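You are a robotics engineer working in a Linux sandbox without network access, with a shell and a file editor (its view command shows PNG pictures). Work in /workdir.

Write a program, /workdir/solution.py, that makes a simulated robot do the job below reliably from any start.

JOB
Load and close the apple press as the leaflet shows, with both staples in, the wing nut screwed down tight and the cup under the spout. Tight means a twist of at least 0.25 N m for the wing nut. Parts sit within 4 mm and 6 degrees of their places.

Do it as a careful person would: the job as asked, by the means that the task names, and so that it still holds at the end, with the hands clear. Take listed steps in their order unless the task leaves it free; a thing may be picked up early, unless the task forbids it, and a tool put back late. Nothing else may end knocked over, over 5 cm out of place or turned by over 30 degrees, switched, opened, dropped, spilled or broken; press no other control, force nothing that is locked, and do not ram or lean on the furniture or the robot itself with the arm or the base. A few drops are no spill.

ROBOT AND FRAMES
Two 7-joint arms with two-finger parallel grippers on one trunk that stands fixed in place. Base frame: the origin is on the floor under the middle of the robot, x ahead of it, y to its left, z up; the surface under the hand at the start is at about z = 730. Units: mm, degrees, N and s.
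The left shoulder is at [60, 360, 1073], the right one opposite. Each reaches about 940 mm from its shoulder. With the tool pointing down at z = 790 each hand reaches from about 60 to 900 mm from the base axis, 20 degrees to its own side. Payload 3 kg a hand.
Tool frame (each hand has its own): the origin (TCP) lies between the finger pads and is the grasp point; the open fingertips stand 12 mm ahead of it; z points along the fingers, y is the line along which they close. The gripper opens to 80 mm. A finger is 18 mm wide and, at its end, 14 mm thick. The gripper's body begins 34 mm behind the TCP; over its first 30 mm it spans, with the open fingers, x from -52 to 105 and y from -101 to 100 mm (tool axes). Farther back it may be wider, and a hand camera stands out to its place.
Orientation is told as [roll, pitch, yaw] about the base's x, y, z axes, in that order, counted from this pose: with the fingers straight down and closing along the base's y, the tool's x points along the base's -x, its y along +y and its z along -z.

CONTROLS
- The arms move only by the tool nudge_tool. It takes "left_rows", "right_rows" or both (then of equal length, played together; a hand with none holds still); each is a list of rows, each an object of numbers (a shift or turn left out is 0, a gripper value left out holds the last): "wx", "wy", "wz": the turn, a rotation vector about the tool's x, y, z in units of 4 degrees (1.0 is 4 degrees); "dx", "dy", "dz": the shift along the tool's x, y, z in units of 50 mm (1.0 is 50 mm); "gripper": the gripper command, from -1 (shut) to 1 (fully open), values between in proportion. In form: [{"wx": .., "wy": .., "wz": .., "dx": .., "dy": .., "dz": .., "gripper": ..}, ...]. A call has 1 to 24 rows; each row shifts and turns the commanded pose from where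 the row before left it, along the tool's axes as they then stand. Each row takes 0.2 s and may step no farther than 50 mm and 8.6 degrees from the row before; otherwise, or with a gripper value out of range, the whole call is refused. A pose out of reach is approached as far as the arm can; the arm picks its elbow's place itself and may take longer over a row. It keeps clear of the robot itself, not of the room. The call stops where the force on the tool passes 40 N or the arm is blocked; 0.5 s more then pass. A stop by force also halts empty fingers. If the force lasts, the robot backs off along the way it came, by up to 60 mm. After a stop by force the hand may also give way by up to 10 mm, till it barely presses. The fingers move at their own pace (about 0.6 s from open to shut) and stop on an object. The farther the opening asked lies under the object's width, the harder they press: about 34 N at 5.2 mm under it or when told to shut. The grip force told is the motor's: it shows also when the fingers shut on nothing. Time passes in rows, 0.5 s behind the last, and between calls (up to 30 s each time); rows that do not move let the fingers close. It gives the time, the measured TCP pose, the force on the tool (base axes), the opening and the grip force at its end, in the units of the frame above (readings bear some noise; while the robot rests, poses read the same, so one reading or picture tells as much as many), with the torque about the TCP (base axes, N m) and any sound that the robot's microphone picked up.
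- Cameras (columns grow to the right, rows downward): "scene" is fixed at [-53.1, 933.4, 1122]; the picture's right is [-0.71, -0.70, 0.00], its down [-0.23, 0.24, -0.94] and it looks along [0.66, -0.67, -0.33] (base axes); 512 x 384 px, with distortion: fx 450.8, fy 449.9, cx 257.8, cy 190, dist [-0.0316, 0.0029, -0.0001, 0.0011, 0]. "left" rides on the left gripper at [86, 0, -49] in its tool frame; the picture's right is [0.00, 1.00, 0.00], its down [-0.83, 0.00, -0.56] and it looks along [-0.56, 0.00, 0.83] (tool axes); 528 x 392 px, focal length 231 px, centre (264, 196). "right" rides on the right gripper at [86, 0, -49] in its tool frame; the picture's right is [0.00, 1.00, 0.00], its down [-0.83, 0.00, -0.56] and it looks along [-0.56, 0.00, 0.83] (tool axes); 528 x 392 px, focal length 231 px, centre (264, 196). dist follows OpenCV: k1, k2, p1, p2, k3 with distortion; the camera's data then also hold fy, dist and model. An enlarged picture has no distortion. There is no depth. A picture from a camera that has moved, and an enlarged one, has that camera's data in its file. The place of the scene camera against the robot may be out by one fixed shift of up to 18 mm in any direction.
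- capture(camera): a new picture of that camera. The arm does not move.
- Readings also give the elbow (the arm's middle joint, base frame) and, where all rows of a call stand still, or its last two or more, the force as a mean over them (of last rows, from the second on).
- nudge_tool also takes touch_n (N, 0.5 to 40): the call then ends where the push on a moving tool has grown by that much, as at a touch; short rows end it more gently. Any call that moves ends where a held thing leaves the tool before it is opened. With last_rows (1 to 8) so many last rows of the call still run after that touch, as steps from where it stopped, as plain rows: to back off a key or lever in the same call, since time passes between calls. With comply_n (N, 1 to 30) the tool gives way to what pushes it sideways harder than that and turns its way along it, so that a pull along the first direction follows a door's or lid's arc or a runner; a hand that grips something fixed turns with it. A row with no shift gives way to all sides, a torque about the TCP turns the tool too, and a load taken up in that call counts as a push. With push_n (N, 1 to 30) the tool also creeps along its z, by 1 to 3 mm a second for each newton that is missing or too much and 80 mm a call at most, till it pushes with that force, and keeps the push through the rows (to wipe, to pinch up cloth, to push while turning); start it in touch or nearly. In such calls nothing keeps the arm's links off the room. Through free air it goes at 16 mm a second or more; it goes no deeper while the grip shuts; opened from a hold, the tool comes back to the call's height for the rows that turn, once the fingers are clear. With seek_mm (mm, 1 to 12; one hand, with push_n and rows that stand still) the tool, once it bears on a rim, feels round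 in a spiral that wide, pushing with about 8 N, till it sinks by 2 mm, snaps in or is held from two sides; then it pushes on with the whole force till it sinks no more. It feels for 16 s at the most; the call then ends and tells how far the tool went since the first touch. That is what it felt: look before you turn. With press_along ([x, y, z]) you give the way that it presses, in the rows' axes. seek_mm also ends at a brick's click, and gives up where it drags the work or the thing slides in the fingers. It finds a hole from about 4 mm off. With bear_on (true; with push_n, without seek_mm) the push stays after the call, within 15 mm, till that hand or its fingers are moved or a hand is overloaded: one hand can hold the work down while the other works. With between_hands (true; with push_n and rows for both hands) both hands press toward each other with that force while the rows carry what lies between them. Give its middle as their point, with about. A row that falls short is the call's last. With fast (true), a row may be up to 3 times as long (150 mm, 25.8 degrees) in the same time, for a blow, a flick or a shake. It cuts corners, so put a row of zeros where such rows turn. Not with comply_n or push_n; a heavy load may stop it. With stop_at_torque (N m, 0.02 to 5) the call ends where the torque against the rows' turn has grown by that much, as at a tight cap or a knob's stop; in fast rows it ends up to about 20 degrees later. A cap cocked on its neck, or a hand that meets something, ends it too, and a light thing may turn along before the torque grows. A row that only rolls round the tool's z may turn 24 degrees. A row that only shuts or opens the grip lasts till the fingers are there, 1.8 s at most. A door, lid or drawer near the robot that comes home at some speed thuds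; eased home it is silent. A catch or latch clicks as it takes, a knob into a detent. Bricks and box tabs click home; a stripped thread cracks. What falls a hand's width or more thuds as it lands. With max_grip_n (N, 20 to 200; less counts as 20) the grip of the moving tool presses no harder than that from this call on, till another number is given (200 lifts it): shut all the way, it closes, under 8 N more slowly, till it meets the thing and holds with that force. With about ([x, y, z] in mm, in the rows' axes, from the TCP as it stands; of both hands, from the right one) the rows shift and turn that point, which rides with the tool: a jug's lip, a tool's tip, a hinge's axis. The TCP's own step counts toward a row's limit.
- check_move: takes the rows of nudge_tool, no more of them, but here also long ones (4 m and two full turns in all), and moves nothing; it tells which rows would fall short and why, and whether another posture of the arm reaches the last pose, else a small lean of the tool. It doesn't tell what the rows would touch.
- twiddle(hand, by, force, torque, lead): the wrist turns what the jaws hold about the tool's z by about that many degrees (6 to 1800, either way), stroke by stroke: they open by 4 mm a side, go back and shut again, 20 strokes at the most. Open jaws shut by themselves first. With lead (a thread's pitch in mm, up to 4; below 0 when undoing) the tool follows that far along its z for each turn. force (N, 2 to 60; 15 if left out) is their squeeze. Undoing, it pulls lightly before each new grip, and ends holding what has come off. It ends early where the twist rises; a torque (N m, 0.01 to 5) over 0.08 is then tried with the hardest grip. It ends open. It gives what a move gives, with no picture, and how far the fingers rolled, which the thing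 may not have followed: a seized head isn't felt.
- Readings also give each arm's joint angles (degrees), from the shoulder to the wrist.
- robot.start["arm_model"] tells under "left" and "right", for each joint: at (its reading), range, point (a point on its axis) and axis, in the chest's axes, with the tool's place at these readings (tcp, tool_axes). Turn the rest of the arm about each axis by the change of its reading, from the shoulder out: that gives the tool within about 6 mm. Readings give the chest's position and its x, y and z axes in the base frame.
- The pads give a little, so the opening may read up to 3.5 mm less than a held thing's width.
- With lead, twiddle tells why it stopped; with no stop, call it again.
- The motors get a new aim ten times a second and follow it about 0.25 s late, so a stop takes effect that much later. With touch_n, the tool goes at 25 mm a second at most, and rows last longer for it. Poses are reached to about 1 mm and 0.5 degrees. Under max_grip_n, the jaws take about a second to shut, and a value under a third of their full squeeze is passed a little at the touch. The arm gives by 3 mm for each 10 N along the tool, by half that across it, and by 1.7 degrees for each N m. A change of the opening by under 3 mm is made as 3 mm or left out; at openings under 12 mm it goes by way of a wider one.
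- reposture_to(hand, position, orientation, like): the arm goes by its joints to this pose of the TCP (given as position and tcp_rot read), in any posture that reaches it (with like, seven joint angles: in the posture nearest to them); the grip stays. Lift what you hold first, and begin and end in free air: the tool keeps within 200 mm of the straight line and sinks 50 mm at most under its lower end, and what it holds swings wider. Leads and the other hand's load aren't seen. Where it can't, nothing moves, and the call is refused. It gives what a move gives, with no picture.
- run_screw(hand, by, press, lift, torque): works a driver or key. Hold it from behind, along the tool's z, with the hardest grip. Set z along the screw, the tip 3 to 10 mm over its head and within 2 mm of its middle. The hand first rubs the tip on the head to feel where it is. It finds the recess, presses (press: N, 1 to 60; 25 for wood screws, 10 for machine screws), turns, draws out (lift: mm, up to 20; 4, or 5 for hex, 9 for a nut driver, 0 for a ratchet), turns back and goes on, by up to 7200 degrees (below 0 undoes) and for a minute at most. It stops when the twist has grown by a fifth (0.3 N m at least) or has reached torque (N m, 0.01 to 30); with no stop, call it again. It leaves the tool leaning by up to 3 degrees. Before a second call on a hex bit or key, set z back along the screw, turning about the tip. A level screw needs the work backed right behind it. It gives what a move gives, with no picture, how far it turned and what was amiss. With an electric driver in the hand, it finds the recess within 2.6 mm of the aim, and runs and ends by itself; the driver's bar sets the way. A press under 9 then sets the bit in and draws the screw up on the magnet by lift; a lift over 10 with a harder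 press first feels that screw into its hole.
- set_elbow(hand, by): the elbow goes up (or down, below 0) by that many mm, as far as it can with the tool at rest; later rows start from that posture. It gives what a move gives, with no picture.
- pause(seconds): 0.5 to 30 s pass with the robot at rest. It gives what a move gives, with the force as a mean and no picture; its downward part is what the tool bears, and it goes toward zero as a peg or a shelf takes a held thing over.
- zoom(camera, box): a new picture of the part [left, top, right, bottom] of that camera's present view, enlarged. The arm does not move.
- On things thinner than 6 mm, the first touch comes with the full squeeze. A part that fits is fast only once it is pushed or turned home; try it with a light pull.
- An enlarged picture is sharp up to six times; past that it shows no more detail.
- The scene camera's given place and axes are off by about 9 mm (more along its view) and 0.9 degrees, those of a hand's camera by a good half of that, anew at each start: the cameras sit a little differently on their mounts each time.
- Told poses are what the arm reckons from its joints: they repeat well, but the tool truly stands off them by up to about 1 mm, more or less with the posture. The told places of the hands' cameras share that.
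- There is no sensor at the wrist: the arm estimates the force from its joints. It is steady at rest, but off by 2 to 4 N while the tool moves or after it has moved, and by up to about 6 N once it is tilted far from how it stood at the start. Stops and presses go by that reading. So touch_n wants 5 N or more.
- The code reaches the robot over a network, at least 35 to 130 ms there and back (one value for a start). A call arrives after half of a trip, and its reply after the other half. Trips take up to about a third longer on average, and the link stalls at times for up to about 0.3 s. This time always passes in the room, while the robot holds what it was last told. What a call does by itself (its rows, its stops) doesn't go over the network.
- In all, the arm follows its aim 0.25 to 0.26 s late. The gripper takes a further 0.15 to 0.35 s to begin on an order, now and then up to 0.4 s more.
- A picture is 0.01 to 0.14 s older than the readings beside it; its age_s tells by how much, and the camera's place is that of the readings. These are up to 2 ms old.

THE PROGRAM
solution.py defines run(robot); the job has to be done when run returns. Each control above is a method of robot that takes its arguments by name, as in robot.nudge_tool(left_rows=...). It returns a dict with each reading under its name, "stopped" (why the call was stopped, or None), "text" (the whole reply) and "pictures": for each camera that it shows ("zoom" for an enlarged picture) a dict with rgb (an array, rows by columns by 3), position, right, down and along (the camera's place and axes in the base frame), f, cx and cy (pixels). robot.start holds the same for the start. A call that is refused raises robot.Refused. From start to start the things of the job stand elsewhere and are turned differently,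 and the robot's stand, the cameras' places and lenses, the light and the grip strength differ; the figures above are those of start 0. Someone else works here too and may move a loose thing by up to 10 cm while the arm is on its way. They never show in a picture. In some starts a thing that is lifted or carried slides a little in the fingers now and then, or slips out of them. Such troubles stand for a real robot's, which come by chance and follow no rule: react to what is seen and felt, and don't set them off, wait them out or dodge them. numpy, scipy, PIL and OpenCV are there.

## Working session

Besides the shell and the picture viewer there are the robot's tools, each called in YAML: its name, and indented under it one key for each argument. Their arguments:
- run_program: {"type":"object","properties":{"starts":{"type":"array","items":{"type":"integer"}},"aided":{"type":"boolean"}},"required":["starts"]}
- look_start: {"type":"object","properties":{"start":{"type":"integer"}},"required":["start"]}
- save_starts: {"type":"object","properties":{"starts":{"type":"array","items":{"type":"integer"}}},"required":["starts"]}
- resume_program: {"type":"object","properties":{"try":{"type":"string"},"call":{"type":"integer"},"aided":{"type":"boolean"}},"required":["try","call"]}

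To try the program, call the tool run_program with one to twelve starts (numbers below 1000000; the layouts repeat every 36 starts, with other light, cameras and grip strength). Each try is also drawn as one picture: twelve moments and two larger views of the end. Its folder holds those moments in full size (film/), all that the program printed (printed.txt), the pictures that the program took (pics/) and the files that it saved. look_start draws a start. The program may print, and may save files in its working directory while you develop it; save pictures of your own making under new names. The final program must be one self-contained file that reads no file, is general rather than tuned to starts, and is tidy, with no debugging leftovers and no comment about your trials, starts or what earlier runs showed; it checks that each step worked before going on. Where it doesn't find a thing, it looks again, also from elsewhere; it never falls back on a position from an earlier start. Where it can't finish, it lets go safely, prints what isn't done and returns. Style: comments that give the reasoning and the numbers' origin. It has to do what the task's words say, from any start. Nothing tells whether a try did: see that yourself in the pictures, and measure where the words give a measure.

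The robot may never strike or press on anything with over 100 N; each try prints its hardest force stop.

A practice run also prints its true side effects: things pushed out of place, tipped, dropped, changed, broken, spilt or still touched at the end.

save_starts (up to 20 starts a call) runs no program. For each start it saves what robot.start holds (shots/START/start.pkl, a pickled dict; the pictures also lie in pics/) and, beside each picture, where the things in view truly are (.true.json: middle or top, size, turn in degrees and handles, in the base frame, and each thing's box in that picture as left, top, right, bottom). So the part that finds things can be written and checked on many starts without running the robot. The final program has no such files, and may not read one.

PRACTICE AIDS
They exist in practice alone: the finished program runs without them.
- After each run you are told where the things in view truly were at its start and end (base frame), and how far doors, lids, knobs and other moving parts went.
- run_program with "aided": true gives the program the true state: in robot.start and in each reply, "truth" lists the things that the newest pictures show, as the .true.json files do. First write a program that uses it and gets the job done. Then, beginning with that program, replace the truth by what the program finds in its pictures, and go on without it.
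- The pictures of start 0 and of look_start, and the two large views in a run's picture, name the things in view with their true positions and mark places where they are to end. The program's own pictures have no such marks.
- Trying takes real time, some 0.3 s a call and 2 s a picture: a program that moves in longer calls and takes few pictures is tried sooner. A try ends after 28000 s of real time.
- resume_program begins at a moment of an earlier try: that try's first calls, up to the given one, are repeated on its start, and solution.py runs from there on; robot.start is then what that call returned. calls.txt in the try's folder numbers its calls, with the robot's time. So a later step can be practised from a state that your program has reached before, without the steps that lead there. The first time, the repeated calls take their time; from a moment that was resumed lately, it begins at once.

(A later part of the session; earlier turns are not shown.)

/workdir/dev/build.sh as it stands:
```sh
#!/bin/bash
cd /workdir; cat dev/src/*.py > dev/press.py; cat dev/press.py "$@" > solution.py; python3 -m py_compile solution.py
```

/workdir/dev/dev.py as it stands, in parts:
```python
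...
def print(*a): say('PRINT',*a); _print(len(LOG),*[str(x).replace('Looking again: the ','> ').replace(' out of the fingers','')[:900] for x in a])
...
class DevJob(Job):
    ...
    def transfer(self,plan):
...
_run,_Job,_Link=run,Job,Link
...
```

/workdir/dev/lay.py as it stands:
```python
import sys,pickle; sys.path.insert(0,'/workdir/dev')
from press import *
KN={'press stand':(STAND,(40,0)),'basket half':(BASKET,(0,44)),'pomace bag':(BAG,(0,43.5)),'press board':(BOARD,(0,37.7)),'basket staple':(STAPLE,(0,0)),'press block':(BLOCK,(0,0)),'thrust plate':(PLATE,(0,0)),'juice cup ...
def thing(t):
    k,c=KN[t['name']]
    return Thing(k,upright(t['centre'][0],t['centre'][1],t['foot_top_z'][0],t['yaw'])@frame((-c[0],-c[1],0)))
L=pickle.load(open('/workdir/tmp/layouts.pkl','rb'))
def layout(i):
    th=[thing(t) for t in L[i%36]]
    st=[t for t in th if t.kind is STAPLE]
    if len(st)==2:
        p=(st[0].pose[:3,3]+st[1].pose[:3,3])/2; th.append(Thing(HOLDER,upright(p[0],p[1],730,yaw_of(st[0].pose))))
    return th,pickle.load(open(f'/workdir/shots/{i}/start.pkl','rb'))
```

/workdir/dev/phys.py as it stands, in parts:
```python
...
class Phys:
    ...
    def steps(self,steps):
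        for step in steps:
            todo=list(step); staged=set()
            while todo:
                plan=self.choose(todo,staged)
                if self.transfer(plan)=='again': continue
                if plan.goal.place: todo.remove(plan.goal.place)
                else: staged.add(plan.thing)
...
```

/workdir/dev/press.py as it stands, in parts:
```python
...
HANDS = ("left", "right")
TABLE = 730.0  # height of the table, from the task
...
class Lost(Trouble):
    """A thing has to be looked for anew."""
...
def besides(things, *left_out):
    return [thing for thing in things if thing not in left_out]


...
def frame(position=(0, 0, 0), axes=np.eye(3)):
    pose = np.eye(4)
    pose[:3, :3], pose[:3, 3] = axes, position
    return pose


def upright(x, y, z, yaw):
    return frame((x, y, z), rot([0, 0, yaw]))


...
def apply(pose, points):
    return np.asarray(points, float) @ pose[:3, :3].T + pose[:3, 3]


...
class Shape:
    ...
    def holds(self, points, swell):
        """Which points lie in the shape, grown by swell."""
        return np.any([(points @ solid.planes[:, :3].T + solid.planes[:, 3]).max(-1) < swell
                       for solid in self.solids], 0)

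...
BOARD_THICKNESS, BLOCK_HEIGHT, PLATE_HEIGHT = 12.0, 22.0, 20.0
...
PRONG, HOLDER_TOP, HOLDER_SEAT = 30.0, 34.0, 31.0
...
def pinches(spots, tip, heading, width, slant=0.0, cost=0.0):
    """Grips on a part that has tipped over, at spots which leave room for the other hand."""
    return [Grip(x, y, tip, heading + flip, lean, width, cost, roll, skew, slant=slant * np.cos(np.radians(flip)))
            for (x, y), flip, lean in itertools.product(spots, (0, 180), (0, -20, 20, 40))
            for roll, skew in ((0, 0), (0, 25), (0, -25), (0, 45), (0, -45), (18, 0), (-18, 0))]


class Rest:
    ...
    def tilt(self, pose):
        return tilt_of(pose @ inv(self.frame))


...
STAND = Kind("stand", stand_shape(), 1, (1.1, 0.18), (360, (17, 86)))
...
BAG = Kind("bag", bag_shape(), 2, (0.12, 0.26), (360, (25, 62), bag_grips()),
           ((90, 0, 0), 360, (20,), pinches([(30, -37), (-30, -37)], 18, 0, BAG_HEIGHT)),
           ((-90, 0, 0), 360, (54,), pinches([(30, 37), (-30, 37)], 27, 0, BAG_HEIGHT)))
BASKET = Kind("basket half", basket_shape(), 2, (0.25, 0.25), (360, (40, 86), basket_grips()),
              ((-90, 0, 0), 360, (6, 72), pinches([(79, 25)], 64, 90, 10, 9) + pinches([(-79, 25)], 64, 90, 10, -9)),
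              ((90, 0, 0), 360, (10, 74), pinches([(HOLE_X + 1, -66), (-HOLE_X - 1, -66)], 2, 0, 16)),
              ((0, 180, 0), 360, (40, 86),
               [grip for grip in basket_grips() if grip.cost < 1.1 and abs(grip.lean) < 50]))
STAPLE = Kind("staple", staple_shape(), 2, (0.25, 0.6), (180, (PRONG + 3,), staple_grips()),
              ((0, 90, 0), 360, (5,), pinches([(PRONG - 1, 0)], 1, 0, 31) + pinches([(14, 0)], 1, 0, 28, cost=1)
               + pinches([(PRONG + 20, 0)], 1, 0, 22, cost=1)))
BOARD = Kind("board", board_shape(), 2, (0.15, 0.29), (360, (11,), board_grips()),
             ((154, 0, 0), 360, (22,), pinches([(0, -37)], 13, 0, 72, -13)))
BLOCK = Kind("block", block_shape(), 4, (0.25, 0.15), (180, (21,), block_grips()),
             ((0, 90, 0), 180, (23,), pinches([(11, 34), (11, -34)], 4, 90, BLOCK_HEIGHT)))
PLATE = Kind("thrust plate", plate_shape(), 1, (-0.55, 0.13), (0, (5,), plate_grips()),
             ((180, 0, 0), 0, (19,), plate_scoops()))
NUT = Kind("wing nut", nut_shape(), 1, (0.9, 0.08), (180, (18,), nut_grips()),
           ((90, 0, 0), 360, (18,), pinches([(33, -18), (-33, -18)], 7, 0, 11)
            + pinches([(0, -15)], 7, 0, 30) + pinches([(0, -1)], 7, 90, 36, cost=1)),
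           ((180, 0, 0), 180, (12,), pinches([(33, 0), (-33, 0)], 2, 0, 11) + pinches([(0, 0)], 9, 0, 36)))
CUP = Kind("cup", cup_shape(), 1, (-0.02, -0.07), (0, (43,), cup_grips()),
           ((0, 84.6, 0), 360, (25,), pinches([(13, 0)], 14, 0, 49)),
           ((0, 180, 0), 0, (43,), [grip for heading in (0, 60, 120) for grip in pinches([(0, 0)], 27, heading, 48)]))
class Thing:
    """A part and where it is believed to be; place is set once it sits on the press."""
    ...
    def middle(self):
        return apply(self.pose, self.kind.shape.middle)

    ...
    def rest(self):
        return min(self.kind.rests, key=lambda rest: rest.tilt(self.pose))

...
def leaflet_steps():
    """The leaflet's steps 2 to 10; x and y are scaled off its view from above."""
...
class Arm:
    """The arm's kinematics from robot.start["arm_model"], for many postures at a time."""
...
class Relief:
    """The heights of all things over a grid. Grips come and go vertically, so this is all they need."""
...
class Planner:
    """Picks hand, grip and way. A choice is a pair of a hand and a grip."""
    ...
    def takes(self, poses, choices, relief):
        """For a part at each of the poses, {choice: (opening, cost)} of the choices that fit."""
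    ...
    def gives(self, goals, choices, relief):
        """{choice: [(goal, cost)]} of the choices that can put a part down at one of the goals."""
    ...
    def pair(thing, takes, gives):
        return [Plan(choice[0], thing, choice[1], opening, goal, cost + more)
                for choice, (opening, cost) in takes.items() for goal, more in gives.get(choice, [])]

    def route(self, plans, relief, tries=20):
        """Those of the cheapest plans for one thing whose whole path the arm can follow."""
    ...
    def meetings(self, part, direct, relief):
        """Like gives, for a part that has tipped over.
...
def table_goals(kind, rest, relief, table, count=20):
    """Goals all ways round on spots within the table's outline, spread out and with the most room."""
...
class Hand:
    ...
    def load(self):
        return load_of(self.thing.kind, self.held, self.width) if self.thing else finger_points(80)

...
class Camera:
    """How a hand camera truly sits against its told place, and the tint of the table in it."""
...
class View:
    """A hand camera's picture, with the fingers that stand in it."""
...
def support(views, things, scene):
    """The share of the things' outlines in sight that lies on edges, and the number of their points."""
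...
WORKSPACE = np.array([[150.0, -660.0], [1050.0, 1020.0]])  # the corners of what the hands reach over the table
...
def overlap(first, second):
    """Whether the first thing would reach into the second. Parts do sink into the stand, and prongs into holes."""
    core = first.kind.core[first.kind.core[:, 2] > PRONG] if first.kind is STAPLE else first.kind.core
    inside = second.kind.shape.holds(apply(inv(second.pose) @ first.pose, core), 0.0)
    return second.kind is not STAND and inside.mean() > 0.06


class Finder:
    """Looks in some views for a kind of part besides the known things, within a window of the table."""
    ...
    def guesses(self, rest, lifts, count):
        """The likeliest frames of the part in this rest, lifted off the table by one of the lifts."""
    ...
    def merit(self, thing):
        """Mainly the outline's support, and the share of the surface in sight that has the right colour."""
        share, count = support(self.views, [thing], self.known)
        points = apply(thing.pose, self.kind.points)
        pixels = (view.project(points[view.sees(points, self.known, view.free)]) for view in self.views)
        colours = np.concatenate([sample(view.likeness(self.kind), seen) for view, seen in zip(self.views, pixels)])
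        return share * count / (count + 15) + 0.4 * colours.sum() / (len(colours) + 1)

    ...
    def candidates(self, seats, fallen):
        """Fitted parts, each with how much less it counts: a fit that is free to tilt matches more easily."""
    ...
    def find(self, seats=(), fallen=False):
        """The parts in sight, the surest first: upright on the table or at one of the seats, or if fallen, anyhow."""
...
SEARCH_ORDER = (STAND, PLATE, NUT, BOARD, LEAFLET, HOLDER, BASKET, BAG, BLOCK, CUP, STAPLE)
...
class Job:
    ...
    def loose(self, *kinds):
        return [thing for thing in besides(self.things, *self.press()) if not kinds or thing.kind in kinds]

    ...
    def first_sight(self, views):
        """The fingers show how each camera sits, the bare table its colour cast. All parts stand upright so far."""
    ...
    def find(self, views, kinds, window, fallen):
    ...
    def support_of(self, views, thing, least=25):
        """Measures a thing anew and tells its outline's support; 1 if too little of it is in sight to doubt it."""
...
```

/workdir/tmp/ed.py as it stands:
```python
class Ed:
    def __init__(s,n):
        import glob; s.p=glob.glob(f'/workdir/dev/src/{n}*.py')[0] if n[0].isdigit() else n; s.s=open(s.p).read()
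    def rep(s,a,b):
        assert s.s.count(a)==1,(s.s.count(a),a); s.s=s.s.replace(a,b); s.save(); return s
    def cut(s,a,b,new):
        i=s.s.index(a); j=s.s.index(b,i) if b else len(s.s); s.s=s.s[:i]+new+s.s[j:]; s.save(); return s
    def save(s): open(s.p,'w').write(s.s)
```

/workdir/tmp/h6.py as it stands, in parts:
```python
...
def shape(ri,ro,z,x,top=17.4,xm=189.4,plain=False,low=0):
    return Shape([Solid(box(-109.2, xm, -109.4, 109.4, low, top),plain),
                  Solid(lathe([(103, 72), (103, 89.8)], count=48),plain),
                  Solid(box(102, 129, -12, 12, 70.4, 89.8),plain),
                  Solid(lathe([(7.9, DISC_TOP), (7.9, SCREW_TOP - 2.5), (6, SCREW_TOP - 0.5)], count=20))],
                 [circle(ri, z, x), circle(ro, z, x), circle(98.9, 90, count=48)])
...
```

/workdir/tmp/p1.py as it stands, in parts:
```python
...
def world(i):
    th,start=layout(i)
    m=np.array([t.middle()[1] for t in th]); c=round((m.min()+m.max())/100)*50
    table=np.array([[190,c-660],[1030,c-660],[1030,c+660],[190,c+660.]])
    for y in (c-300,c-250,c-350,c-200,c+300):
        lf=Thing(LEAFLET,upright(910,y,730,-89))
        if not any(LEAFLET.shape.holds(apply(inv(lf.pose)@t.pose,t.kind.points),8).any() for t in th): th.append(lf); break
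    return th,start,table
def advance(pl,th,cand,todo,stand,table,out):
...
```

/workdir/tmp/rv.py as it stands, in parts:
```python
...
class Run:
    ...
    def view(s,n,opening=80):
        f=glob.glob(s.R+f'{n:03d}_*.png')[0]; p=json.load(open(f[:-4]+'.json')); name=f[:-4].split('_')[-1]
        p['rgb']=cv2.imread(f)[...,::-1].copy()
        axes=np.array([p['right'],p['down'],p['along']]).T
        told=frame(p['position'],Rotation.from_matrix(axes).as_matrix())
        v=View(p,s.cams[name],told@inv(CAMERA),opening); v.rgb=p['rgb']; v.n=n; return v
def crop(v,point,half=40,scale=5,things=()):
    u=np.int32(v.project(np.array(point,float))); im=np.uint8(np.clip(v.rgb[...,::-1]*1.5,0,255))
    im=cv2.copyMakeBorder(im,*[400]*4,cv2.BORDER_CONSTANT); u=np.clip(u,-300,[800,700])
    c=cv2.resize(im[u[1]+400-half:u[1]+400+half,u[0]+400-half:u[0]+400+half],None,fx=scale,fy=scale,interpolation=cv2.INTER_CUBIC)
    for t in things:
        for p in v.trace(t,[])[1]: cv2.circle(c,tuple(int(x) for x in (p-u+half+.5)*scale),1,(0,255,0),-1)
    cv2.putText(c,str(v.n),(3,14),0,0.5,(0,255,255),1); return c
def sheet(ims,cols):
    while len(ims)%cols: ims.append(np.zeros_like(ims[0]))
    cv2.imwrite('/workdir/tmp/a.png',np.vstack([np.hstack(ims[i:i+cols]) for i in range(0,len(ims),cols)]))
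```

View /workdir/tmp/a.png

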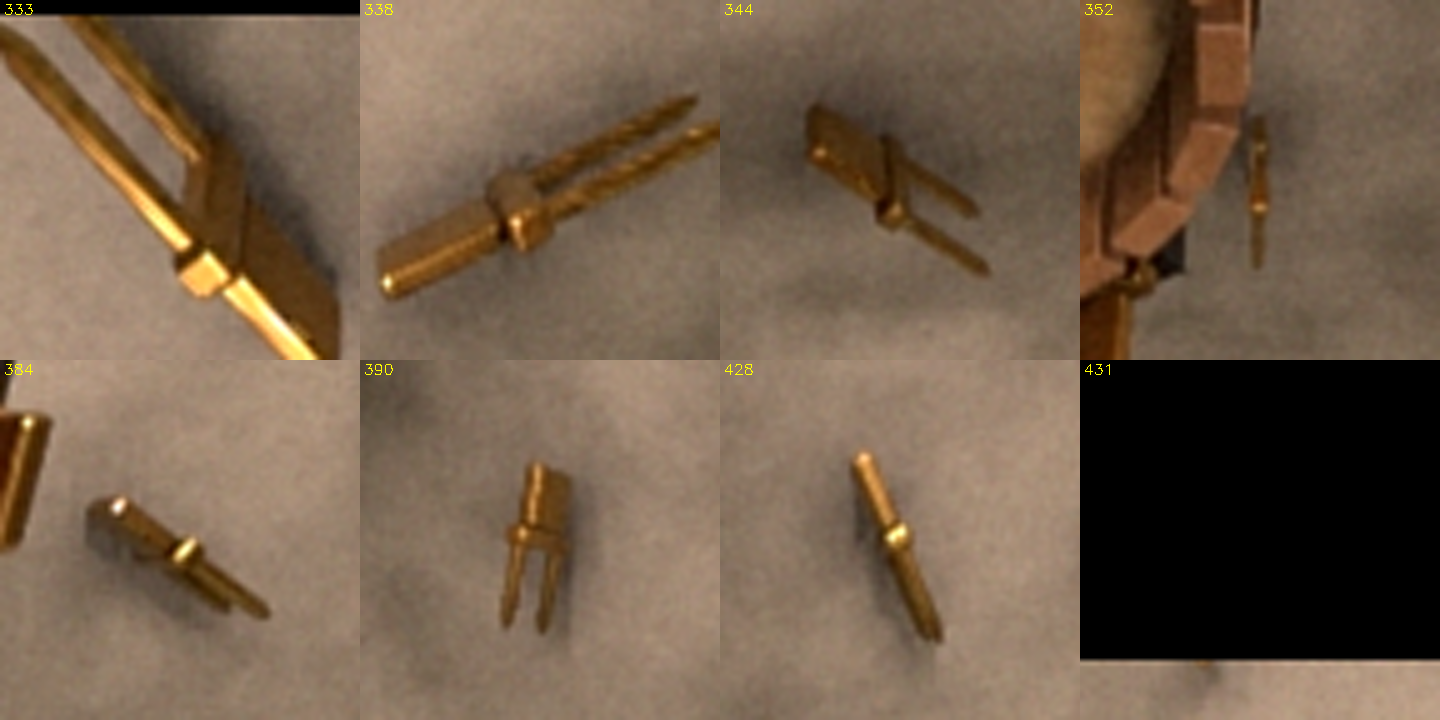

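```bash
cd /workdir; export OMP_NUM_THREADS=1 OPENBLAS_NUM_THREADS=1; cat > tmp/rests.py <<'EOF'
import sys; sys.path.insert(0,'/workdir/dev')
from press import *
rng=np.random.default_rng(0)
for k in (BAG,BASKET,STAPLE,BOARD,BLOCK,PLATE,NUT,CUP):
    c=k.shape.corners; P=rng.uniform(c.min(0),c.max(0),(200000,3)); com=P[k.shape.holds(P,0.0)].mean(0)
    if k is CUP: com=np.array([0,0,18.])
    H=c[ConvexHull(c).vertices]-com
    U=rng.normal(size=(3000,3)); U/=norm(U,axis=1)[:,None]   # up direction in the part's frame
    h=lambda U:-(U@H.T).min(1)
    for s in (.2,.1,.05,.03,.02,.01,.005,.002):
        for _ in range(60):
            V=U+rng.normal(size=U.shape)*min(s,.04); V/=norm(V,axis=1)[:,None]; ok=h(V)<h(U); U[ok]=V[ok]
    groups=[]
    for u in U:
        a=np.abs(u)*[1,0,0]+[0,u[1] if k in (BAG,BASKET,BOARD) else abs(u[1]),u[2]]
        if k in (PLATE,CUP): a=np.array([norm(u[:2]),0,u[2]])
        for g in groups:
            if g[0]@a>np.cos(np.radians(7)): g[1]+=1; break
        else: groups.append([a,1])
    print(k.name,np.round(com,1))
    for a,n in sorted(groups,key=lambda g:-g[1]):
        if n<8: continue
        pose=frame(axes=Rotation.align_vectors([[0,0,1]],[a])[0].as_matrix())
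        alts=[pose@upright(0,0,0,y) for y in range(0,360,k.upright.period or 5)]
        if k in (BAG,BASKET,BOARD): alts+=[frame(axes=Rotation.align_vectors([[0,0,1]],[a*[-1,1,1]])[0].as_matrix())]
        t,r=min((rest.tilt(p),i) for i,rest in enumerate(k.rests) for p in alts)
        print(f'   up {np.round(a,2)} {n/30:.0f}% com h {h(a[None])[0]:.1f} nearest rest {r} off {t:.0f}','  <<<' if t>12 else '')
EOF
python3 tmp/rests.py
```

```text
bag [-0.  38.5 37.2]
   up [ 0.08 -1.   -0.  ] 42% com h 33.5 nearest rest 2 off 4 
   up [ 0.    1.   -0.01] 30% com h 23.7 nearest rest 1 off 1 
   up [ 0. -0. -1.] 15% com h 37.3 nearest rest 2 off 90   <<<
   up [ 0. -0.  1.] 13% com h 37.2 nearest rest 0 off 0 
basket half [-0.4 48.3 45.7]
   up [ 0. -1.  0.] 43% com h 34.7 nearest rest 1 off 0 
   up [ 0.  0. -1.] 21% com h 42.1 nearest rest 3 off 0 
   up [ 0.  1. -0.] 20% com h 44.7 nearest rest 2 off 0 
   up [ 0. -0.  1.] 15% com h 45.7 nearest rest 0 off 0 
staple [ 0.  -0.1 36.5]
   up [ 1.    0.   -0.07] 90% com h 3.5 nearest rest 1 off 4 
   up [ 0.    0.98 -0.2 ] 10% com h 15.1 nearest rest 1 off 90   <<<
   up [ 0.  0. -1.] 1% com h 23.5 nearest rest 1 off 90   <<<
board [ 0.1 33.2  6.9]
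   up [ 0. -0.  1.] 42% com h 7.0 nearest rest 0 off 0 
   up [ 0.    0.43 -0.9 ] 42% com h 17.7 nearest rest 1 off 0 
   up [ 0.08 -1.   -0.  ] 6% com h 40.4 nearest rest 0 off 90   <<<
   up [ 0.  1. -0.] 5% com h 31.1 nearest rest 1 off 64   <<<
   up [ 0.    0.32 -0.95] 1% com h 18.9 nearest rest 1 off 8 
   up [ 0.    0.87 -0.49] 0% com h 29.4 nearest rest 1 off 35   <<<
   up [ 0.    0.65 -0.76] 0% com h 23.8 nearest rest 1 off 15   <<<
   up [ 0.    0.2  -0.98] 0% com h 19.7 nearest rest 1 off 15   <<<
   up [0.   0.84 0.54] 0% com h 29.9 nearest rest 0 off 57   <<<
   up [0.   0.37 0.93] 0% com h 17.9 nearest rest 0 off 22   <<<
   up [ 0.    0.76 -0.65] 0% com h 26.5 nearest rest 1 off 23   <<<
   up [ 0.  0. -1.] 0% com h 20.3 nearest rest 1 off 26   <<<
   up [0.   0.76 0.65] 0% com h 28.2 nearest rest 0 off 50   <<<
   up [ 0.    0.98 -0.2 ] 0% com h 31.3 nearest rest 1 off 52   <<<
block [-0.   0.1 10.8]
   up [ 1.  0. -0.] 41% com h 11.7 nearest rest 1 off 0 
   up [0. 0. 1.] 23% com h 10.8 nearest rest 0 off 0 
   up [ 0.  0. -1.] 22% com h 10.8 nearest rest 1 off 90   <<<
   up [0. 1. 0.] 3% com h 49.6 nearest rest 1 off 90   <<<
   up [ 0.94  0.   -0.33] 1% com h 14.6 nearest rest 1 off 19   <<<
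   up [0.39 0.   0.92] 1% com h 14.5 nearest rest 0 off 23   <<<
   up [ 0.57  0.   -0.82] 1% com h 15.5 nearest rest 1 off 55   <<<
   up [ 0.18  0.   -0.98] 1% com h 12.7 nearest rest 1 off 80   <<<
   up [0.99 0.   0.14] 1% com h 13.1 nearest rest 1 off 8 
   up [0.58 0.   0.81] 1% com h 15.6 nearest rest 0 off 36   <<<
   up [0.88 0.   0.47] 1% com h 15.4 nearest rest 1 off 28   <<<
   up [0.81 0.   0.59] 1% com h 15.8 nearest rest 1 off 36   <<<
   up [ 0.8   0.   -0.61] 1% com h 15.8 nearest rest 1 off 37   <<<
   up [ 0.71  0.   -0.7 ] 1% com h 15.9 nearest rest 1 off 44   <<<
   up [0.26 0.   0.97] 1% com h 13.5 nearest rest 0 off 15   <<<
   up [ 0.3   0.   -0.95] 0% com h 13.8 nearest rest 1 off 72   <<<
   up [0.95 0.   0.33] 0% com h 14.6 nearest rest 1 off 19   <<<
   up [0.71 0.   0.71] 0% com h 15.9 nearest rest 0 off 45   <<<
   up [ 0.99  0.   -0.17] 0% com h 13.3 nearest rest 1 off 10 
thrust plate [-0.1 -0.   5.6]
   up [ 0.  0. -1.] 58% com h 14.4 nearest rest 1 off 0 
   up [0. 0. 1.] 42% com h 5.6 nearest rest 0 off 0 
wing nut [-0.1  0.  15.8]
   up [0.09 1.   0.  ] 45% com h 17.9 nearest rest 1 off 5 
   up [ 0.  0. -1.] 27% com h 14.2 nearest rest 2 off 0 
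   up [0. 0. 1.] 27% com h 15.8 nearest rest 0 off 0 
   up [1. 0. 0.] 1% com h 57.9 nearest rest 0 off 90   <<<
cup [ 0.  0. 18.]
   up [1.   0.   0.09] 66% com h 24.5 nearest rest 1 off 0 
   up [0. 0. 1.] 20% com h 18.0 nearest rest 0 off 0 
   up [ 0.  0. -1.] 15% com h 26.5 nearest rest 2 off 0 
```

```bash
cd /workdir; export OMP_NUM_THREADS=1 OPENBLAS_NUM_THREADS=1; cat > tmp/edit14.py <<'EOF'
import sys; sys.path.insert(0,'/workdir/tmp')
from ed import Ed
Ed('20').rep('''               + pinches([(PRONG + 20, 0)], 1, 0, 22, cost=1)))
''','''               + pinches([(PRONG + 20, 0)], 1, 0, 22, cost=1)),
              ((101.5, 0, 0), 360, (20, 30), pinches([(0, 1 - PRONG)], 11, 90, 7)
               + pinches([(0, -PRONG - 20)], 6, 90, 5, cost=1)))
''').rep('''             ((154, 0, 0), 360, (22,), pinches([(0, -37)], 13, 0, 72, -13)))
''','''             ((154, 0, 0), 360, (22,), pinches([(0, -37)], 13, 0, 72, -13)),
             ((90, 0, 0), 360, (12, 44), pinches([(42, -6), (-42, -6)], 40, 0, BOARD_THICKNESS)),
             ((-90, 0, 0), 360, (32, 70), pinches([(45, 6), (-45, 6)], 54, 0, BOARD_THICKNESS)))
''').rep("self.kind in (BAG, BASKET, NUT) and","self.kind in (BAG, BASKET, BOARD, NUT) and")
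EOF
python3 tmp/edit14.py; ./dev/build.sh; cat > tmp/s333.py <<'EOF'
import sys,time; sys.path.insert(0,'/workdir/tmp')
from rv import *
r=Run('046_start333'); P=np.array((654,515,747))
stand=Thing(STAND,upright(624-40*np.cos(np.radians(-88)),239-40*np.sin(np.radians(-88)),TABLE,-88)); known=[stand]
for step in leaflet_steps()[:2]: known+=[Thing(p.kind,stand.pose@p.pose) for p in step]
known.append(Thing(STAPLE,stand.pose@leaflet_steps()[2][1].pose))
ims=[]
for ns,win in (((333,338,344,352),P[:2]+[[-210],[210]]),((360,363,367,371,376,384,387,390,395,399),WORKSPACE)):
    vs=[r.view(n) for n in ns]; f=Finder(vs,STAPLE,known,r.table,win); t0=time.time(); found=f.find([],True)
    print(round(time.time()-t0),[(np.round(t.middle(),1),STAPLE.rests.index(t.rest),round(t.rest.tilt(t.pose),1),round(f.merit(t),2)) for t in found])
    ims+=[crop(v,P,40,4,found[:1]) for v in vs if v.n in (333,338,344,384,390,395)]
sheet(ims,3)
EOF
python3 tmp/s333.py
sed 's/^ROCK=.*/ROCK={(STAPLE,2):(0,),(BOARD,2):(0,),(BOARD,3):(0,5)}/' tmp/p6.py > tmp/p7.py; timeout 400 python3 tmp/p7.py 0 3 5 9 12 17 22 30; head -20 tmp/f2.py
```

```text
13 [(array([654.7, 513.2, 746.5]), 2, np.float64(0.0), np.float64(0.86))]
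119 []
0 staple 2 0 [710. 622.] 1 sta:l0/3@254>r0
0 board 2 0 [ 625. -156.] 3 boa:r0/3@141>l45
0 board 3 5 [675. -66.] 3 boa:r0/3@274>l0
3 staple 2 0 [537. 667.] 1 sta:l0/3@254>r0
3 board 2 0 [ 630. -146.] 2 boa:l0/3@172>r45
3 board 3 5 [ 584. -116.] 3 boa:r0/2@174>l0
5 staple 2 0 [666. 776.] 1 sta:l0/2@165>r0
5 board 2 0 [615. -28.] 2 boa:r0/3@172>l45
5 board 3 0 [640.  -5.] 3 boa:r0/2@174>l0
9 staple 2 0 [637. 652.] 1 sta:l0/3@154>r0
9 board 2 0 [624.  24.] 2 boa:r0/3@139>l45
9 board 3 5 [545. -51.] 3 boa:r0/2@174>l0
12 staple 2 0 [707. 716.] 1 sta:l0/3@254>r0
12 board 2 0 [ 577. -173.] 2 boa:r0/3@253>l45
12 board 3 -5 [ 602. -141.] 2 boa:r0/2@174>l0
17 staple 2 0 [769. 596.] 1 sta:l0/3@354>r0
17 board 2 0 [667. -61.] 2 boa:r0/3@339>l45
17 board 3 0 [618. -58.] 2 boa:r0/3@274>l0
22 staple 2 0 [672. 499.] 3 sta:l0/5>T sta:l0/3@254>r0
22 board 2 0 [ 619. -182.] 2 boa:r0/3@253>l45
22 board 3 -5 [ 610. -158.] 2 boa:l0/3@274>r0
30 staple 2 0 [718. 608.] 1 sta:l0/4@254>r0
30 board 2 0 [713. -76.] 2 boa:r0/3@172>l45
30 board 3 5 [ 732. -200.] 2 boa:r20/3@178>l45
import sys; sys.path.insert(0,'/workdir/dev')
from meas import *
d=dict(D)
setp(d,'board',643,-98,-99,(0,37.5));setp(d,'plate',551,-292,0);setp(d,'nut',769,-270,-82)
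obs=[(load('008',i,'right'),n) for n,I in [('board',[53,56]),('plate',[58,60]),('nut',[63,65])] for i in I]
HE=['right%d'%i for i in range(6)];pri={k:(3 if k[-1]<'3' else .4) for k in HE}
PO=lambda *n:[a+b for a in n for b in('_x','_y','_a')]
d,he,pose=fit(obs,d,HE,pri,[8,8,6,5,4,3])
fr=HE+PO('board','plate','nut')+'bt kx k0 k1 pt ph pi nz nr nR nk ni br by'.split()
pri.update({k:.05 for k in PO('board','plate','nut')})
d,he,pose=fit(obs,d,fr,pri,[4,3,2,2,1.5,1.5,1,1,.7])
print({k:round(float(v),2) for k,v in d.items() if k in fr})
ims=[draw(v,[(mk(n,d),pose(d,n))],he(d,v.hand),1.1) for v,n in obs]
cv2.imwrite('/workdir/tmp/a.png',np.vstack([np.hstack(ims[i:i+3]) for i in (0,3)]))
```

View /workdir/tmp/a.png

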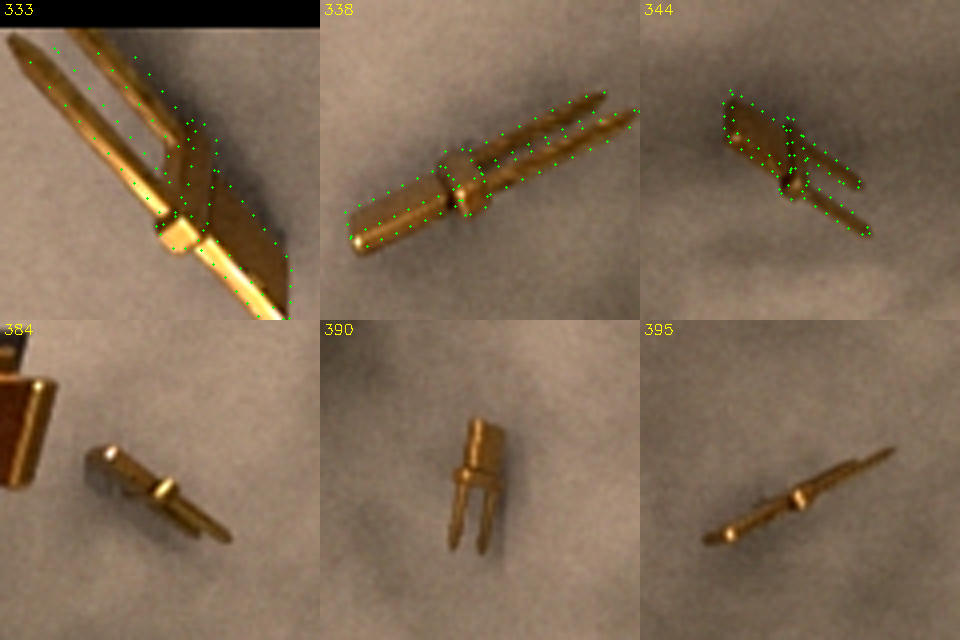

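```bash
cd /workdir; export OMP_NUM_THREADS=1 OPENBLAS_NUM_THREADS=1; cat >> tmp/rv.py <<'EOF'
class H:
    def __init__(s,c): s.camera=c
def job_of(r):
    j=Job.__new__(Job); j.hands={k:H(c) for k,c in r.cams.items()}; j.steps=leaflet_steps(); j.things=[]; j.table=None
    j.first_sight(r.first); return j
EOF
cat > tmp/s333.py <<'EOF'
import sys,time; sys.path.insert(0,'/workdir/tmp')
from rv import *
r=Run('046_start333'); P=np.array((654,515,747)); j=job_of(r); stand=j.stand
for step in j.steps[:2]:
    for t,p in zip(j.loose(step[0].kind),step): t.pose,t.place=stand.pose@p.pose,p
a,b=j.loose(STAPLE); p=j.steps[2][1]; a.pose,a.place=stand.pose@p.pose,p; j.things.remove(b)
for ns,win in (((333,338,344,352),P[:2]+[[-210],[210]]),((360,363,367,371,376,384,387,390,395,399),WORKSPACE)):
    vs=[r.view(n) for n in ns]; f=Finder(vs,STAPLE,j.things,r.table,win); t0=time.time()
    c=sorted([(f.merit(t)-d,t) for t,d in f.candidates([],True)],key=lambda p:-p[0])
    print(round(time.time()-t0),[(round(float(m),2),np.round(t.middle()).tolist(),STAPLE.rests.index(t.rest),round(float(t.rest.tilt(t.pose)))) for m,t in c[:5]])
    if len(ns)==4: true=c[0][1]; print([round(j.support_of([v],Thing(STAPLE,true.pose)),2) for v in vs])
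    else: print('true',f.merit(true),support(vs,[true],j.things),[np.round(apply(p,STAPLE.shape.middle)) for p in f.guesses(STAPLE.rests[2],[0],4)])
EOF
python3 tmp/s333.py
```

```text
12 [(0.95, [654.0, 515.0, 746.0], 2, 0), (0.95, [654.0, 515.0, 746.0], 2, 0), (0.66, [651.0, 509.0, 745.0], 2, 23), (0.61, [653.0, 513.0, 746.0], 2, 0), (0.57, [658.0, 394.0, 751.0], 2, 22)]
[np.float64(0.81), np.float64(0.77), np.float64(0.75), np.float64(0.73)]
125 [(0.81, [655.0, 515.0, 746.0], 2, 0), (0.81, [655.0, 515.0, 746.0], 2, 0), (0.73, [655.0, 515.0, 746.0], 2, 0), (0.64, [660.0, 523.0, 746.0], 2, 6), (0.57, [651.0, 510.0, 752.0], 2, 16)]
true 0.8011877913810102 (np.float64(0.6497780938586707), 218) [array([654., 516., 746.]), array([648., 504., 746.]), array([603., 711., 746.]), array([621., 714., 746.])]
```

```bash
cd /workdir; export OMP_NUM_THREADS=1 OPENBLAS_NUM_THREADS=1; cat > tmp/reg.py <<'EOF'
import sys,pickle,glob,time; sys.path.insert(0,'/workdir/dev')
from press import *
KINDS={k.name:k for k in SEARCH_ORDER}; part=int(sys.argv[1]); want=sys.argv[2].split(',')
files=sorted(glob.glob('/workdir/runs/0[34]*/log.pkl'))
for f in files[part::2]:
    d=pickle.load(open(f,'rb'))
    if len(d)<4: continue
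    LOG,NOTES,model,MARKS=d
    for m in MARKS:
        if len(m)!=8: continue
        n,notes,name,known,table,window,seats,fallen=m
        if not fallen or name not in want or len(notes)>5: continue
        vs=[]
        for k in notes:
            i,hand,pose,w,cp,tint,_=NOTES[k]; c=Camera(); c.pose,c.tint=cp,tint
            p=dict(LOG[i-1][2]['pictures'][hand]); p['rgb']=cv2.imdecode(p['rgb'],1); vs.append(View(p,c,pose,w))
        kn=[Thing(KINDS[a],b) for a,b,c in known]; kind=KINDS[name]
        fi=Finder(vs,kind,kn,table,window)
        c=sorted([(fi.merit(t)-dd,t) for t,dd in fi.candidates(seats,True)],key=lambda p:-p[0])
        c=[(a,t) for a,t in c if not any(overlap(t,o) for o in kn)]
        best={}
        for a,t in c: best.setdefault(kind.rests.index(t.rest),(a,t))
        top=c[0][1] if c else None
        print(f.split('/')[-2],n,name,' '.join(f"r{r}:{a:.2f}{'' if norm(t.middle()-top.middle())<30 else '*'}" for r,(a,t) in best.items()),flush=True)
EOF
(timeout 570 python3 tmp/reg.py 0 staple,board > tmp/pa.txt 2>&1 &) ; timeout 570 python3 tmp/reg.py 1 staple,board > tmp/pb.txt 2>&1; sleep 3; cat tmp/pa.txt tmp/pb.txt | cut -c1-100
```

```text
037_start195 350 board r0:1.08 r1:0.78 r2:0.51 r3:0.41*
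037_start198 402 board r0:1.04 r1:0.69 r2:0.47* r3:0.37*
037_start198 441 board r0:1.05 r1:0.69 r2:0.49* r3:0.37*
038_start196 297 board r0:1.11 r1:0.75 r2:0.45* r3:0.42
039_start310 455 staple r0:0.95 r2:0.47* r1:0.30
045_start310 550 staple r0:0.89 r2:0.46* r1:0.33*
038_start187 289 board r0:1.10 r1:0.68 r2:0.45* r3:0.41*
038_start187 331 board r0:1.12 r1:0.74 r2:0.61 r3:0.41
038_start199 390 board r0:1.07 r1:0.71 r2:0.48 r3:0.43*
039_start307 396 board r0:1.04 r1:0.74 r2:0.58 r3:0.42
039_start309 330 board r0:1.13 r1:0.71 r2:0.47 r3:0.39
039_start309 367 board r0:1.06 r1:0.74 r2:0.47 r3:0.35
045_start307 513 board r0:0.99 r1:0.66 r3:0.44* r2:0.40
```

```bash
cd /workdir; export OMP_NUM_THREADS=1 OPENBLAS_NUM_THREADS=1; cat > dev/cfg5.py <<'EOF'
TIPS={'staple':[2,0,2],'board':[2,0,3]}
def tip_plans(pl,things,parts,rest,table):
    plans=[]
    for part in parts:
        relief=Relief(besides(things,part))
        (takes,)=pl.takes([part.pose],[c for c in part.kind.upright.choices if abs(c[1].lean)>30],Relief(things))
        goals=table_goals(part.kind,rest,relief,table)
        plans+=pl.route(pl.pair(part,takes,pl.gives(goals,list(takes),relief)),relief)
    return plans
def _advance(self,places):
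    kind=places[0].kind; todo=TIPS.get(kind.name); parts=self.loose(kind)
    if todo and all(p.rest is kind.upright for p in parts):
        k=todo.pop(0)
        if todo and todo[0]==0: todo.pop(0)
        plans=tip_plans(self.planner,self.things,parts,kind.rests[k],self.table)
        if plans:
            plan=min(plans,key=lambda p:p.cost); self.transfer(plan); raise Lost(plan.thing,f'was TIPPED to {k}')
        print('no tip plan',kind.name,k)
    tipped=[p for p in parts if p.rest is not kind.upright]
    if tipped:
        print('rest',kind.rests.index(tipped[0].rest),kind.name)
        keep=self.loose; self.loose=lambda *k:[t for t in keep(*k) if not k or t in tipped or t.kind is not kind]
        try: return _Job.advance(self,places)
        finally: del self.loose
    return _Job.advance(self,places)
DevJob.advance=_advance
EOF
./dev/build.sh dev/dev.py dev/cfg5.py; cat > tmp/p8.py <<'EOF'
import sys,time; sys.path.insert(0,'/workdir/dev'); sys.path.insert(0,'/workdir/tmp')
from p1 import *
s=open('/workdir/dev/cfg5.py').read(); exec(s[:s.index('def _advance')])
for i in (0,9):
    th,start,table=world(i); pl=Planner({h:Arm(start,h) for h in HANDS})
    for kind,k in ((STAPLE,2),(BOARD,2),(BOARD,3)):
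        ps=tip_plans(pl,th,[t for t in th if t.kind is kind],kind.rests[k],table); print(i,kind.name,k,len(ps),[(p.hand,p.grip.lean,p.grip.width,round(p.cost,1)) for p in sorted(ps,key=lambda p:p.cost)[:2]])
EOF
python3 tmp/p8.py
```

```text
0 staple 2 0 []
0 board 2 0 []
0 board 3 0 []
9 staple 2 0 []
9 board 2 0 []
9 board 3 0 []
```

```bash
cd /workdir; export OMP_NUM_THREADS=1 OPENBLAS_NUM_THREADS=1; python3 - <<'EOF'
s=open('/workdir/dev/cfg5.py').read()
i=s.index('def tip_plans'); j=s.index('def _advance')
s=s[:i]+'''def tip_plans(pl,things,parts,rest,table):
    plans=[]
    for part in parts:
        kind=part.kind; relief=Relief(besides(things,part)); up=kind.upright
        (takes,)=pl.takes([part.pose],[c for c in up.choices if c[1].exact],Relief(things))
        direct=pl.gives(table_goals(kind,rest,relief,table,8),[c for c in rest.choices if c[1].exact],relief)
        kind.upright=rest; pl.opening=lambda *a:True
        try: gives=pl.meetings(part,direct,relief)
        finally: kind.upright=up; del pl.opening
        plans+=pl.route(pl.pair(part,takes,gives),relief)
    return plans
'''+s[j:]
open('/workdir/dev/cfg5.py','w').write(s)
EOF
./dev/build.sh dev/dev.py dev/cfg5.py; python3 tmp/p8.py
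```

```text
0 staple 2 120 [('left', 0, 22, np.float64(2.7)), ('left', 0, 22, np.float64(2.7))]
0 board 2 134 [('right', 0, 14.5, np.float64(2.4)), ('right', 0, 14.5, np.float64(2.4))]
0 board 3 136 [('right', 0, 39.5, np.float64(1.9)), ('right', 0, 39.5, np.float64(1.9))]
9 staple 2 113 [('left', 0, 22, np.float64(2.7)), ('left', 0, 22, np.float64(2.8))]
9 board 2 120 [('left', 0, 14.5, np.float64(2.6)), ('left', 20, 14.5, np.float64(2.6))]
9 board 3 103 [('right', 0, 39.5, np.float64(1.9)), ('right', 0, 39.5, np.float64(1.9))]
```

run_program:
  starts: [333,324,328,331]
  aided: true

```text
start 333: the program ran to its end; ended at 2259 s after 1301 calls; force stops 0; side effects: none; picture: runs/047_start333/film.png
truly, at the start (base frame, mm): press stand middle [624.0, 239.0, 854.0], turned -88.0 degrees; basket half middle [387.0, 500.0, 774.0], turned -114.0 degrees; pomace bag middle [833.0, 381.0, 767.0], turned 90.0 degrees; press board middle [644.0, -21.0, 744.0], turned -103.0 degrees; basket staple middle [624.0, 743.0, 764.0], turned -79.0 degrees; press block middle [427.0, 142.0, 741.0], turned -81.0 degrees; press block middle [436.0, -87.0, 741.0], turned -89.0 degrees; basket half middle [582.0, 537.0, 774.0], turned -85.0 degrees; pomace bag middle [774.0, 606.0, 767.0], turned 76.0 degrees; press board middle [763.0, -14.0, 744.0], turned -94.0 degrees; basket staple middle [563.0, 730.0, 764.0], turned -79.0 degrees; press block middle [392.0, 21.0, 741.0], turned 70.0 degrees; press block middle [373.0, -178.0, 741.0], turned -27.0 degrees; thrust plate middle [615.0, -262.0, 740.0], turned -94.0 degrees; juice cup middle [401.0, 679.0, 752.0], turned -59.0 degrees; wing nut middle [758.0, -300.0, 745.0], turned -57.0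 degrees
truly, at the end (base frame, mm): press stand middle [624.0, 239.0, 854.0], turned -88.0 degrees; basket half middle [666.0, 280.0, 850.0], turned -88.0 degrees; press board middle [586.0, 278.0, 898.0], turned 93.0 degrees; basket staple middle [620.0, 374.0, 880.0], turned -89.0 degrees; press block middle [621.0, 319.0, 907.0], turned -88.0 degrees; press block middle [654.0, 280.0, 929.0], turned -178.0 degrees; basket half middle [579.0, 278.0, 850.0], turned 92.0 degrees; pomace bag middle [579.0, 277.0, 847.0], turned 92.0 degrees; press board middle [660.0, 280.0, 898.0], turned -88.0 degrees; basket staple middle [625.0, 184.0, 880.0], turned 93.0 degrees; press block middle [594.0, 278.0, 929.0], turned 2.0 degrees; press block middle [624.0, 239.0, 907.0], turned -88.0 degrees; thrust plate middle [623.0, 279.0, 950.0], turned -92.0 degrees; juice cup middle [628.0, 132.0, 770.0], turned -147.0 degrees; wing nut middle [623.0, 279.0, 975.0], turned -113.0 degrees
232 > staple does not lie in the fingers as it was gripped.
246 One view is left out: the right hand finds no way.
257 rest 2 staple
270 > staple slipped.
287 rest 2 staple
350 high staple
350 pin miss
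429 > staple was TIPPED to 2.
433 One view is left out: the right hand finds no way.
443 rest 2 staple
457 > staple does not lie in the fingers as it was gripped.
471 One view is left out: the right hand finds no way.
481 rest 2 staple
598 > board was TIPPED to 2.
616 rest 2 board
739 > board was TIPPED to 3.
756 rest 3 board
787 rest 3 board
808 > board slipped.
826 rest 3 board
1301 The press is loaded and closed, the wing nut is tight and the cup is under the spout.

start 324: the program ran to its end; ended at 1526 s after 878 calls; force stops 0; side effects: none; picture: runs/047_start324/film.png
truly, at the start (base frame, mm): press stand middle [591.0, 139.0, 854.0], turned -92.0 degrees; basket half middle [393.0, 391.0, 774.0], turned 170.0 degrees; pomace bag middle [857.0, 457.0, 767.0], turned -70.0 degrees; press board middle [636.0, -147.0, 744.0], turned -75.0 degrees; basket staple middle [658.0, 661.0, 764.0], turned -58.0 degrees; press block middle [526.0, -132.0, 741.0], turned 173.0 degrees; press block middle [413.0, 106.0, 741.0], turned 165.0 degrees; basket half middle [858.0, 221.0, 774.0], turned -102.0 degrees; pomace bag middle [652.0, 436.0, 767.0], turned 105.0 degrees; press board middle [747.0, -122.0, 744.0], turned -90.0 degrees; basket staple middle [605.0, 628.0, 764.0], turned -58.0 degrees; press block middle [350.0, -44.0, 741.0], turned 17.0 degrees; press block middle [597.0, -281.0, 741.0], turned -96.0 degrees; thrust plate middle [504.0, -362.0, 740.0], turned 175.0 degrees; juice cup middle [368.0, 652.0, 752.0], turned -159.0 degrees; wing nut middle [647.0, -375.0, 745.0], turned -33.0 degrees
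truly, at the end (base frame, mm): press stand middle [591.0, 139.0, 854.0], turned -92.0 degrees; basket half middle [636.0, 178.0, 850.0], turned -92.0 degrees; pomace bag middle [637.0, 178.0, 847.0], turned -92.0 degrees; press board middle [555.0, 182.0, 898.0], turned 88.0 degrees; basket staple middle [597.0, 275.0, 880.0], turned 87.0 degrees; press block middle [526.0, -132.0, 741.0], turned 173.0 degrees; press block middle [413.0, 106.0, 741.0], turned 165.0 degrees; basket half middle [549.0, 181.0, 850.0], turned 88.0 degrees; pomace bag middle [549.0, 181.0, 847.0], turned 88.0 degrees; press board middle [225.0, -26.0, 744.0], turned 90.0 degrees; basket staple middle [589.0, 86.0, 880.0], turned 87.0 degrees; press block middle [350.0, -44.0, 741.0], turned 17.0 degrees; press block middle [597.0, -281.0, 741.0], turned -96.0 degrees; thrust plate middle [504.0, -362.0, 740.0], turned 175.0 degrees; juice cup middle [368.0, 652.0, 752.0], turned -159.0 degrees; wing nut middle [647.0, -375.0, 745.0], turned -33.0 degrees
61 > bag slipped.
89 > bag slipped.
336 > staple was TIPPED to 2.
354 rest 2 staple
475 > staple was TIPPED to 2.
493 rest 2 staple
615 > board was TIPPED to 2.
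632 rest 2 board
756 > board was TIPPED to 3.
772 rest 3 board
812 Looking again: reposture_to was refused: it found no way there; nothing moved.
817 > right hand ended 92 mm short (out of reach).
820 Looking again: reposture_to was refused: it found no way there; nothing moved.
822 Looking again: reposture_to was refused: it found no way there; nothing moved.
825 Looking again: reposture_to was refused: it found no way there; nothing moved.
827 Looking again: reposture_to was refused: it found no way there; nothing moved.
830 Looking again: reposture_to was refused: it found no way there; nothing moved.
833 Looking again: reposture_to was refused: it found no way there; nothing moved.
835 Looking again: reposture_to was refused: it found no way there; nothing moved.
837 Looking again: reposture_to was refused: it found no way there; nothing moved.
840 Looking again: reposture_to was refused: it found no way there; nothing moved.
842 Looking again: reposture_to was refused: it found no way there; nothing moved.
844 Looking again: reposture_to was refused: it found no way there; nothing moved.
846 Looking again: reposture_to was refused: it found no way there; nothing moved.
848 Looking again: reposture_to was refused: it found no way there; nothing moved.
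850 Looking again: reposture_to was refused: it found no way there; nothing moved.
850 Giving up: the board does not get into its place.
862 Not done, since these are not in place: board, block, block, block, block, thrust plate, wing nut, cup.

start 328: the program ran to its end; ended at 2121 s after 1243 calls; force stops 0; side effects: none; picture: runs/047_start328/film.png
truly, at the start (base frame, mm): press stand middle [578.0, 83.0, 854.0], turned -8.0 degrees; basket half middle [476.0, 340.0, 774.0], turned -44.0 degrees; pomace bag middle [847.0, 301.0, 767.0], turned -122.0 degrees; press board middle [627.0, -148.0, 744.0], turned -88.0 degrees; basket staple middle [643.0, 548.0, 764.0], turned -115.0 degrees; press block middle [525.0, -172.0, 741.0], turned 131.0 degrees; press block middle [744.0, -363.0, 741.0], turned 160.0 degrees; basket half middle [693.0, 336.0, 774.0], turned -88.0 degrees; pomace bag middle [884.0, 513.0, 767.0], turned -14.0 degrees; press board middle [720.0, -167.0, 744.0], turned -93.0 degrees; basket staple middle [587.0, 574.0, 764.0], turned -115.0 degrees; press block middle [308.0, -5.0, 741.0], turned 148.0 degrees; press block middle [436.0, -321.0, 741.0], turned -92.0 degrees; thrust plate middle [634.0, -315.0, 740.0], turned -101.0 degrees; juice cup middle [408.0, 527.0, 752.0], turned 153.0 degrees; wing nut middle [619.0, -470.0, 745.0], turned 175.0 degrees
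truly, at the end (base frame, mm): press stand middle [578.0, 83.0, 854.0], turned -8.0 degrees; basket half middle [545.0, 132.0, 850.0], turned -8.0 degrees; pomace bag middle [533.0, 46.0, 847.0], turned 173.0 degrees; press board middle [533.0, 51.0, 898.0], turned 173.0 degrees; basket staple middle [445.0, 102.0, 880.0], turned 172.0 degrees; press block middle [579.0, 82.0, 907.0], turned 172.0 degrees; press block middle [544.0, 118.0, 929.0], turned -98.0 degrees; basket half middle [532.0, 46.0, 850.0], turned 172.0 degrees; pomace bag middle [545.0, 131.0, 847.0], turned -8.0 degrees; press board middle [545.0, 126.0, 898.0], turned -8.0 degrees; basket staple middle [633.0, 76.0, 880.0], turned -8.0 degrees; press block middle [500.0, 94.0, 907.0], turned 172.0 degrees; press block middle [535.0, 59.0, 929.0], turned -97.0 degrees; thrust plate middle [540.0, 89.0, 950.0], turned -105.0 degrees; juice cup middle [684.0, 69.0, 770.0], turned 145.0 degrees; wing nut middle [539.0, 89.0, 975.0], turned 132.0 degrees
147 > basket half seems to be off its place.
261 > staple was TIPPED to 2.
282 rest 2 staple
406 > staple was TIPPED to 2.
426 rest 2 staple
557 > board was TIPPED to 2.
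574 rest 2 board
626 high board
633 high board
640 high board
662 > board does not show where it was.
713 Looking again: a staple seems to have been pushed out of its place.
1243 The press is loaded and closed, the wing nut is tight and the cup is under the spout.

start 331: the program ran to its end; ended at 1834 s after 1116 calls; force stops 0; side effects: none; picture: runs/047_start331/film.png
truly, at the start (base frame, mm): press stand middle [585.0, 135.0, 854.0], turned -90.0 degrees; basket half middle [378.0, 217.0, 774.0], turned -103.0 degrees; pomace bag middle [773.0, 343.0, 767.0], turned 75.0 degrees; press board middle [640.0, -149.0, 744.0], turned -86.0 degrees; basket staple middle [701.0, 645.0, 764.0], turned -69.0 degrees; press block middle [321.0, -80.0, 741.0], turned -110.0 degrees; press block middle [432.0, -206.0, 741.0], turned -90.0 degrees; basket half middle [564.0, 418.0, 774.0], turned -66.0 degrees; pomace bag middle [832.0, 595.0, 767.0], turned -31.0 degrees; press board middle [747.0, -150.0, 744.0], turned -97.0 degrees; basket staple middle [643.0, 623.0, 764.0], turned -69.0 degrees; press block middle [517.0, -115.0, 741.0], turned 132.0 degrees; press block middle [497.0, -272.0, 741.0], turned 92.0 degrees; thrust plate middle [659.0, -289.0, 740.0], turned -95.0 degrees; juice cup middle [309.0, 528.0, 752.0], turned 26.0 degrees; wing nut middle [766.0, -333.0, 745.0], turned 120.0 degrees
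truly, at the end (base frame, mm): press stand middle [585.0, 135.0, 854.0], turned -90.0 degrees; basket half middle [630.0, 175.0, 850.0], turned -90.0 degrees; pomace bag middle [542.0, 175.0, 847.0], turned 90.0 degrees; press board middle [623.0, 175.0, 898.0], turned -90.0 degrees; basket staple middle [585.0, 269.0, 880.0], turned -90.0 degrees; press block middle [584.0, 135.0, 907.0], turned -90.0 degrees; press block middle [584.0, 215.0, 907.0], turned -90.0 degrees; basket half middle [542.0, 175.0, 850.0], turned 90.0 degrees; pomace bag middle [629.0, 174.0, 847.0], turned -90.0 degrees; press board middle [547.0, 175.0, 898.0], turned 90.0 degrees; basket staple middle [585.0, 81.0, 880.0], turned 90.0 degrees; press block middle [555.0, 174.0, 929.0], turned 180.0 degrees; press block middle [614.0, 174.0, 929.0], turned 180.0 degrees; thrust plate middle [584.0, 174.0, 950.0], turned -125.0 degrees; juice cup middle [584.0, 29.0, 770.0], turned -64.0 degrees; wing nut middle [585.0, 175.0, 975.0], turned 11.0 degrees
234 > staple was TIPPED to 2.
252 rest 2 staple
368 > staple was TIPPED to 2.
386 rest 2 staple
513 > board was TIPPED to 2.
529 rest 2 board
656 > board was TIPPED to 3.
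673 rest 3 board
1116 The press is loaded and closed, the wing nut is tight and the cup is under the spout.
```

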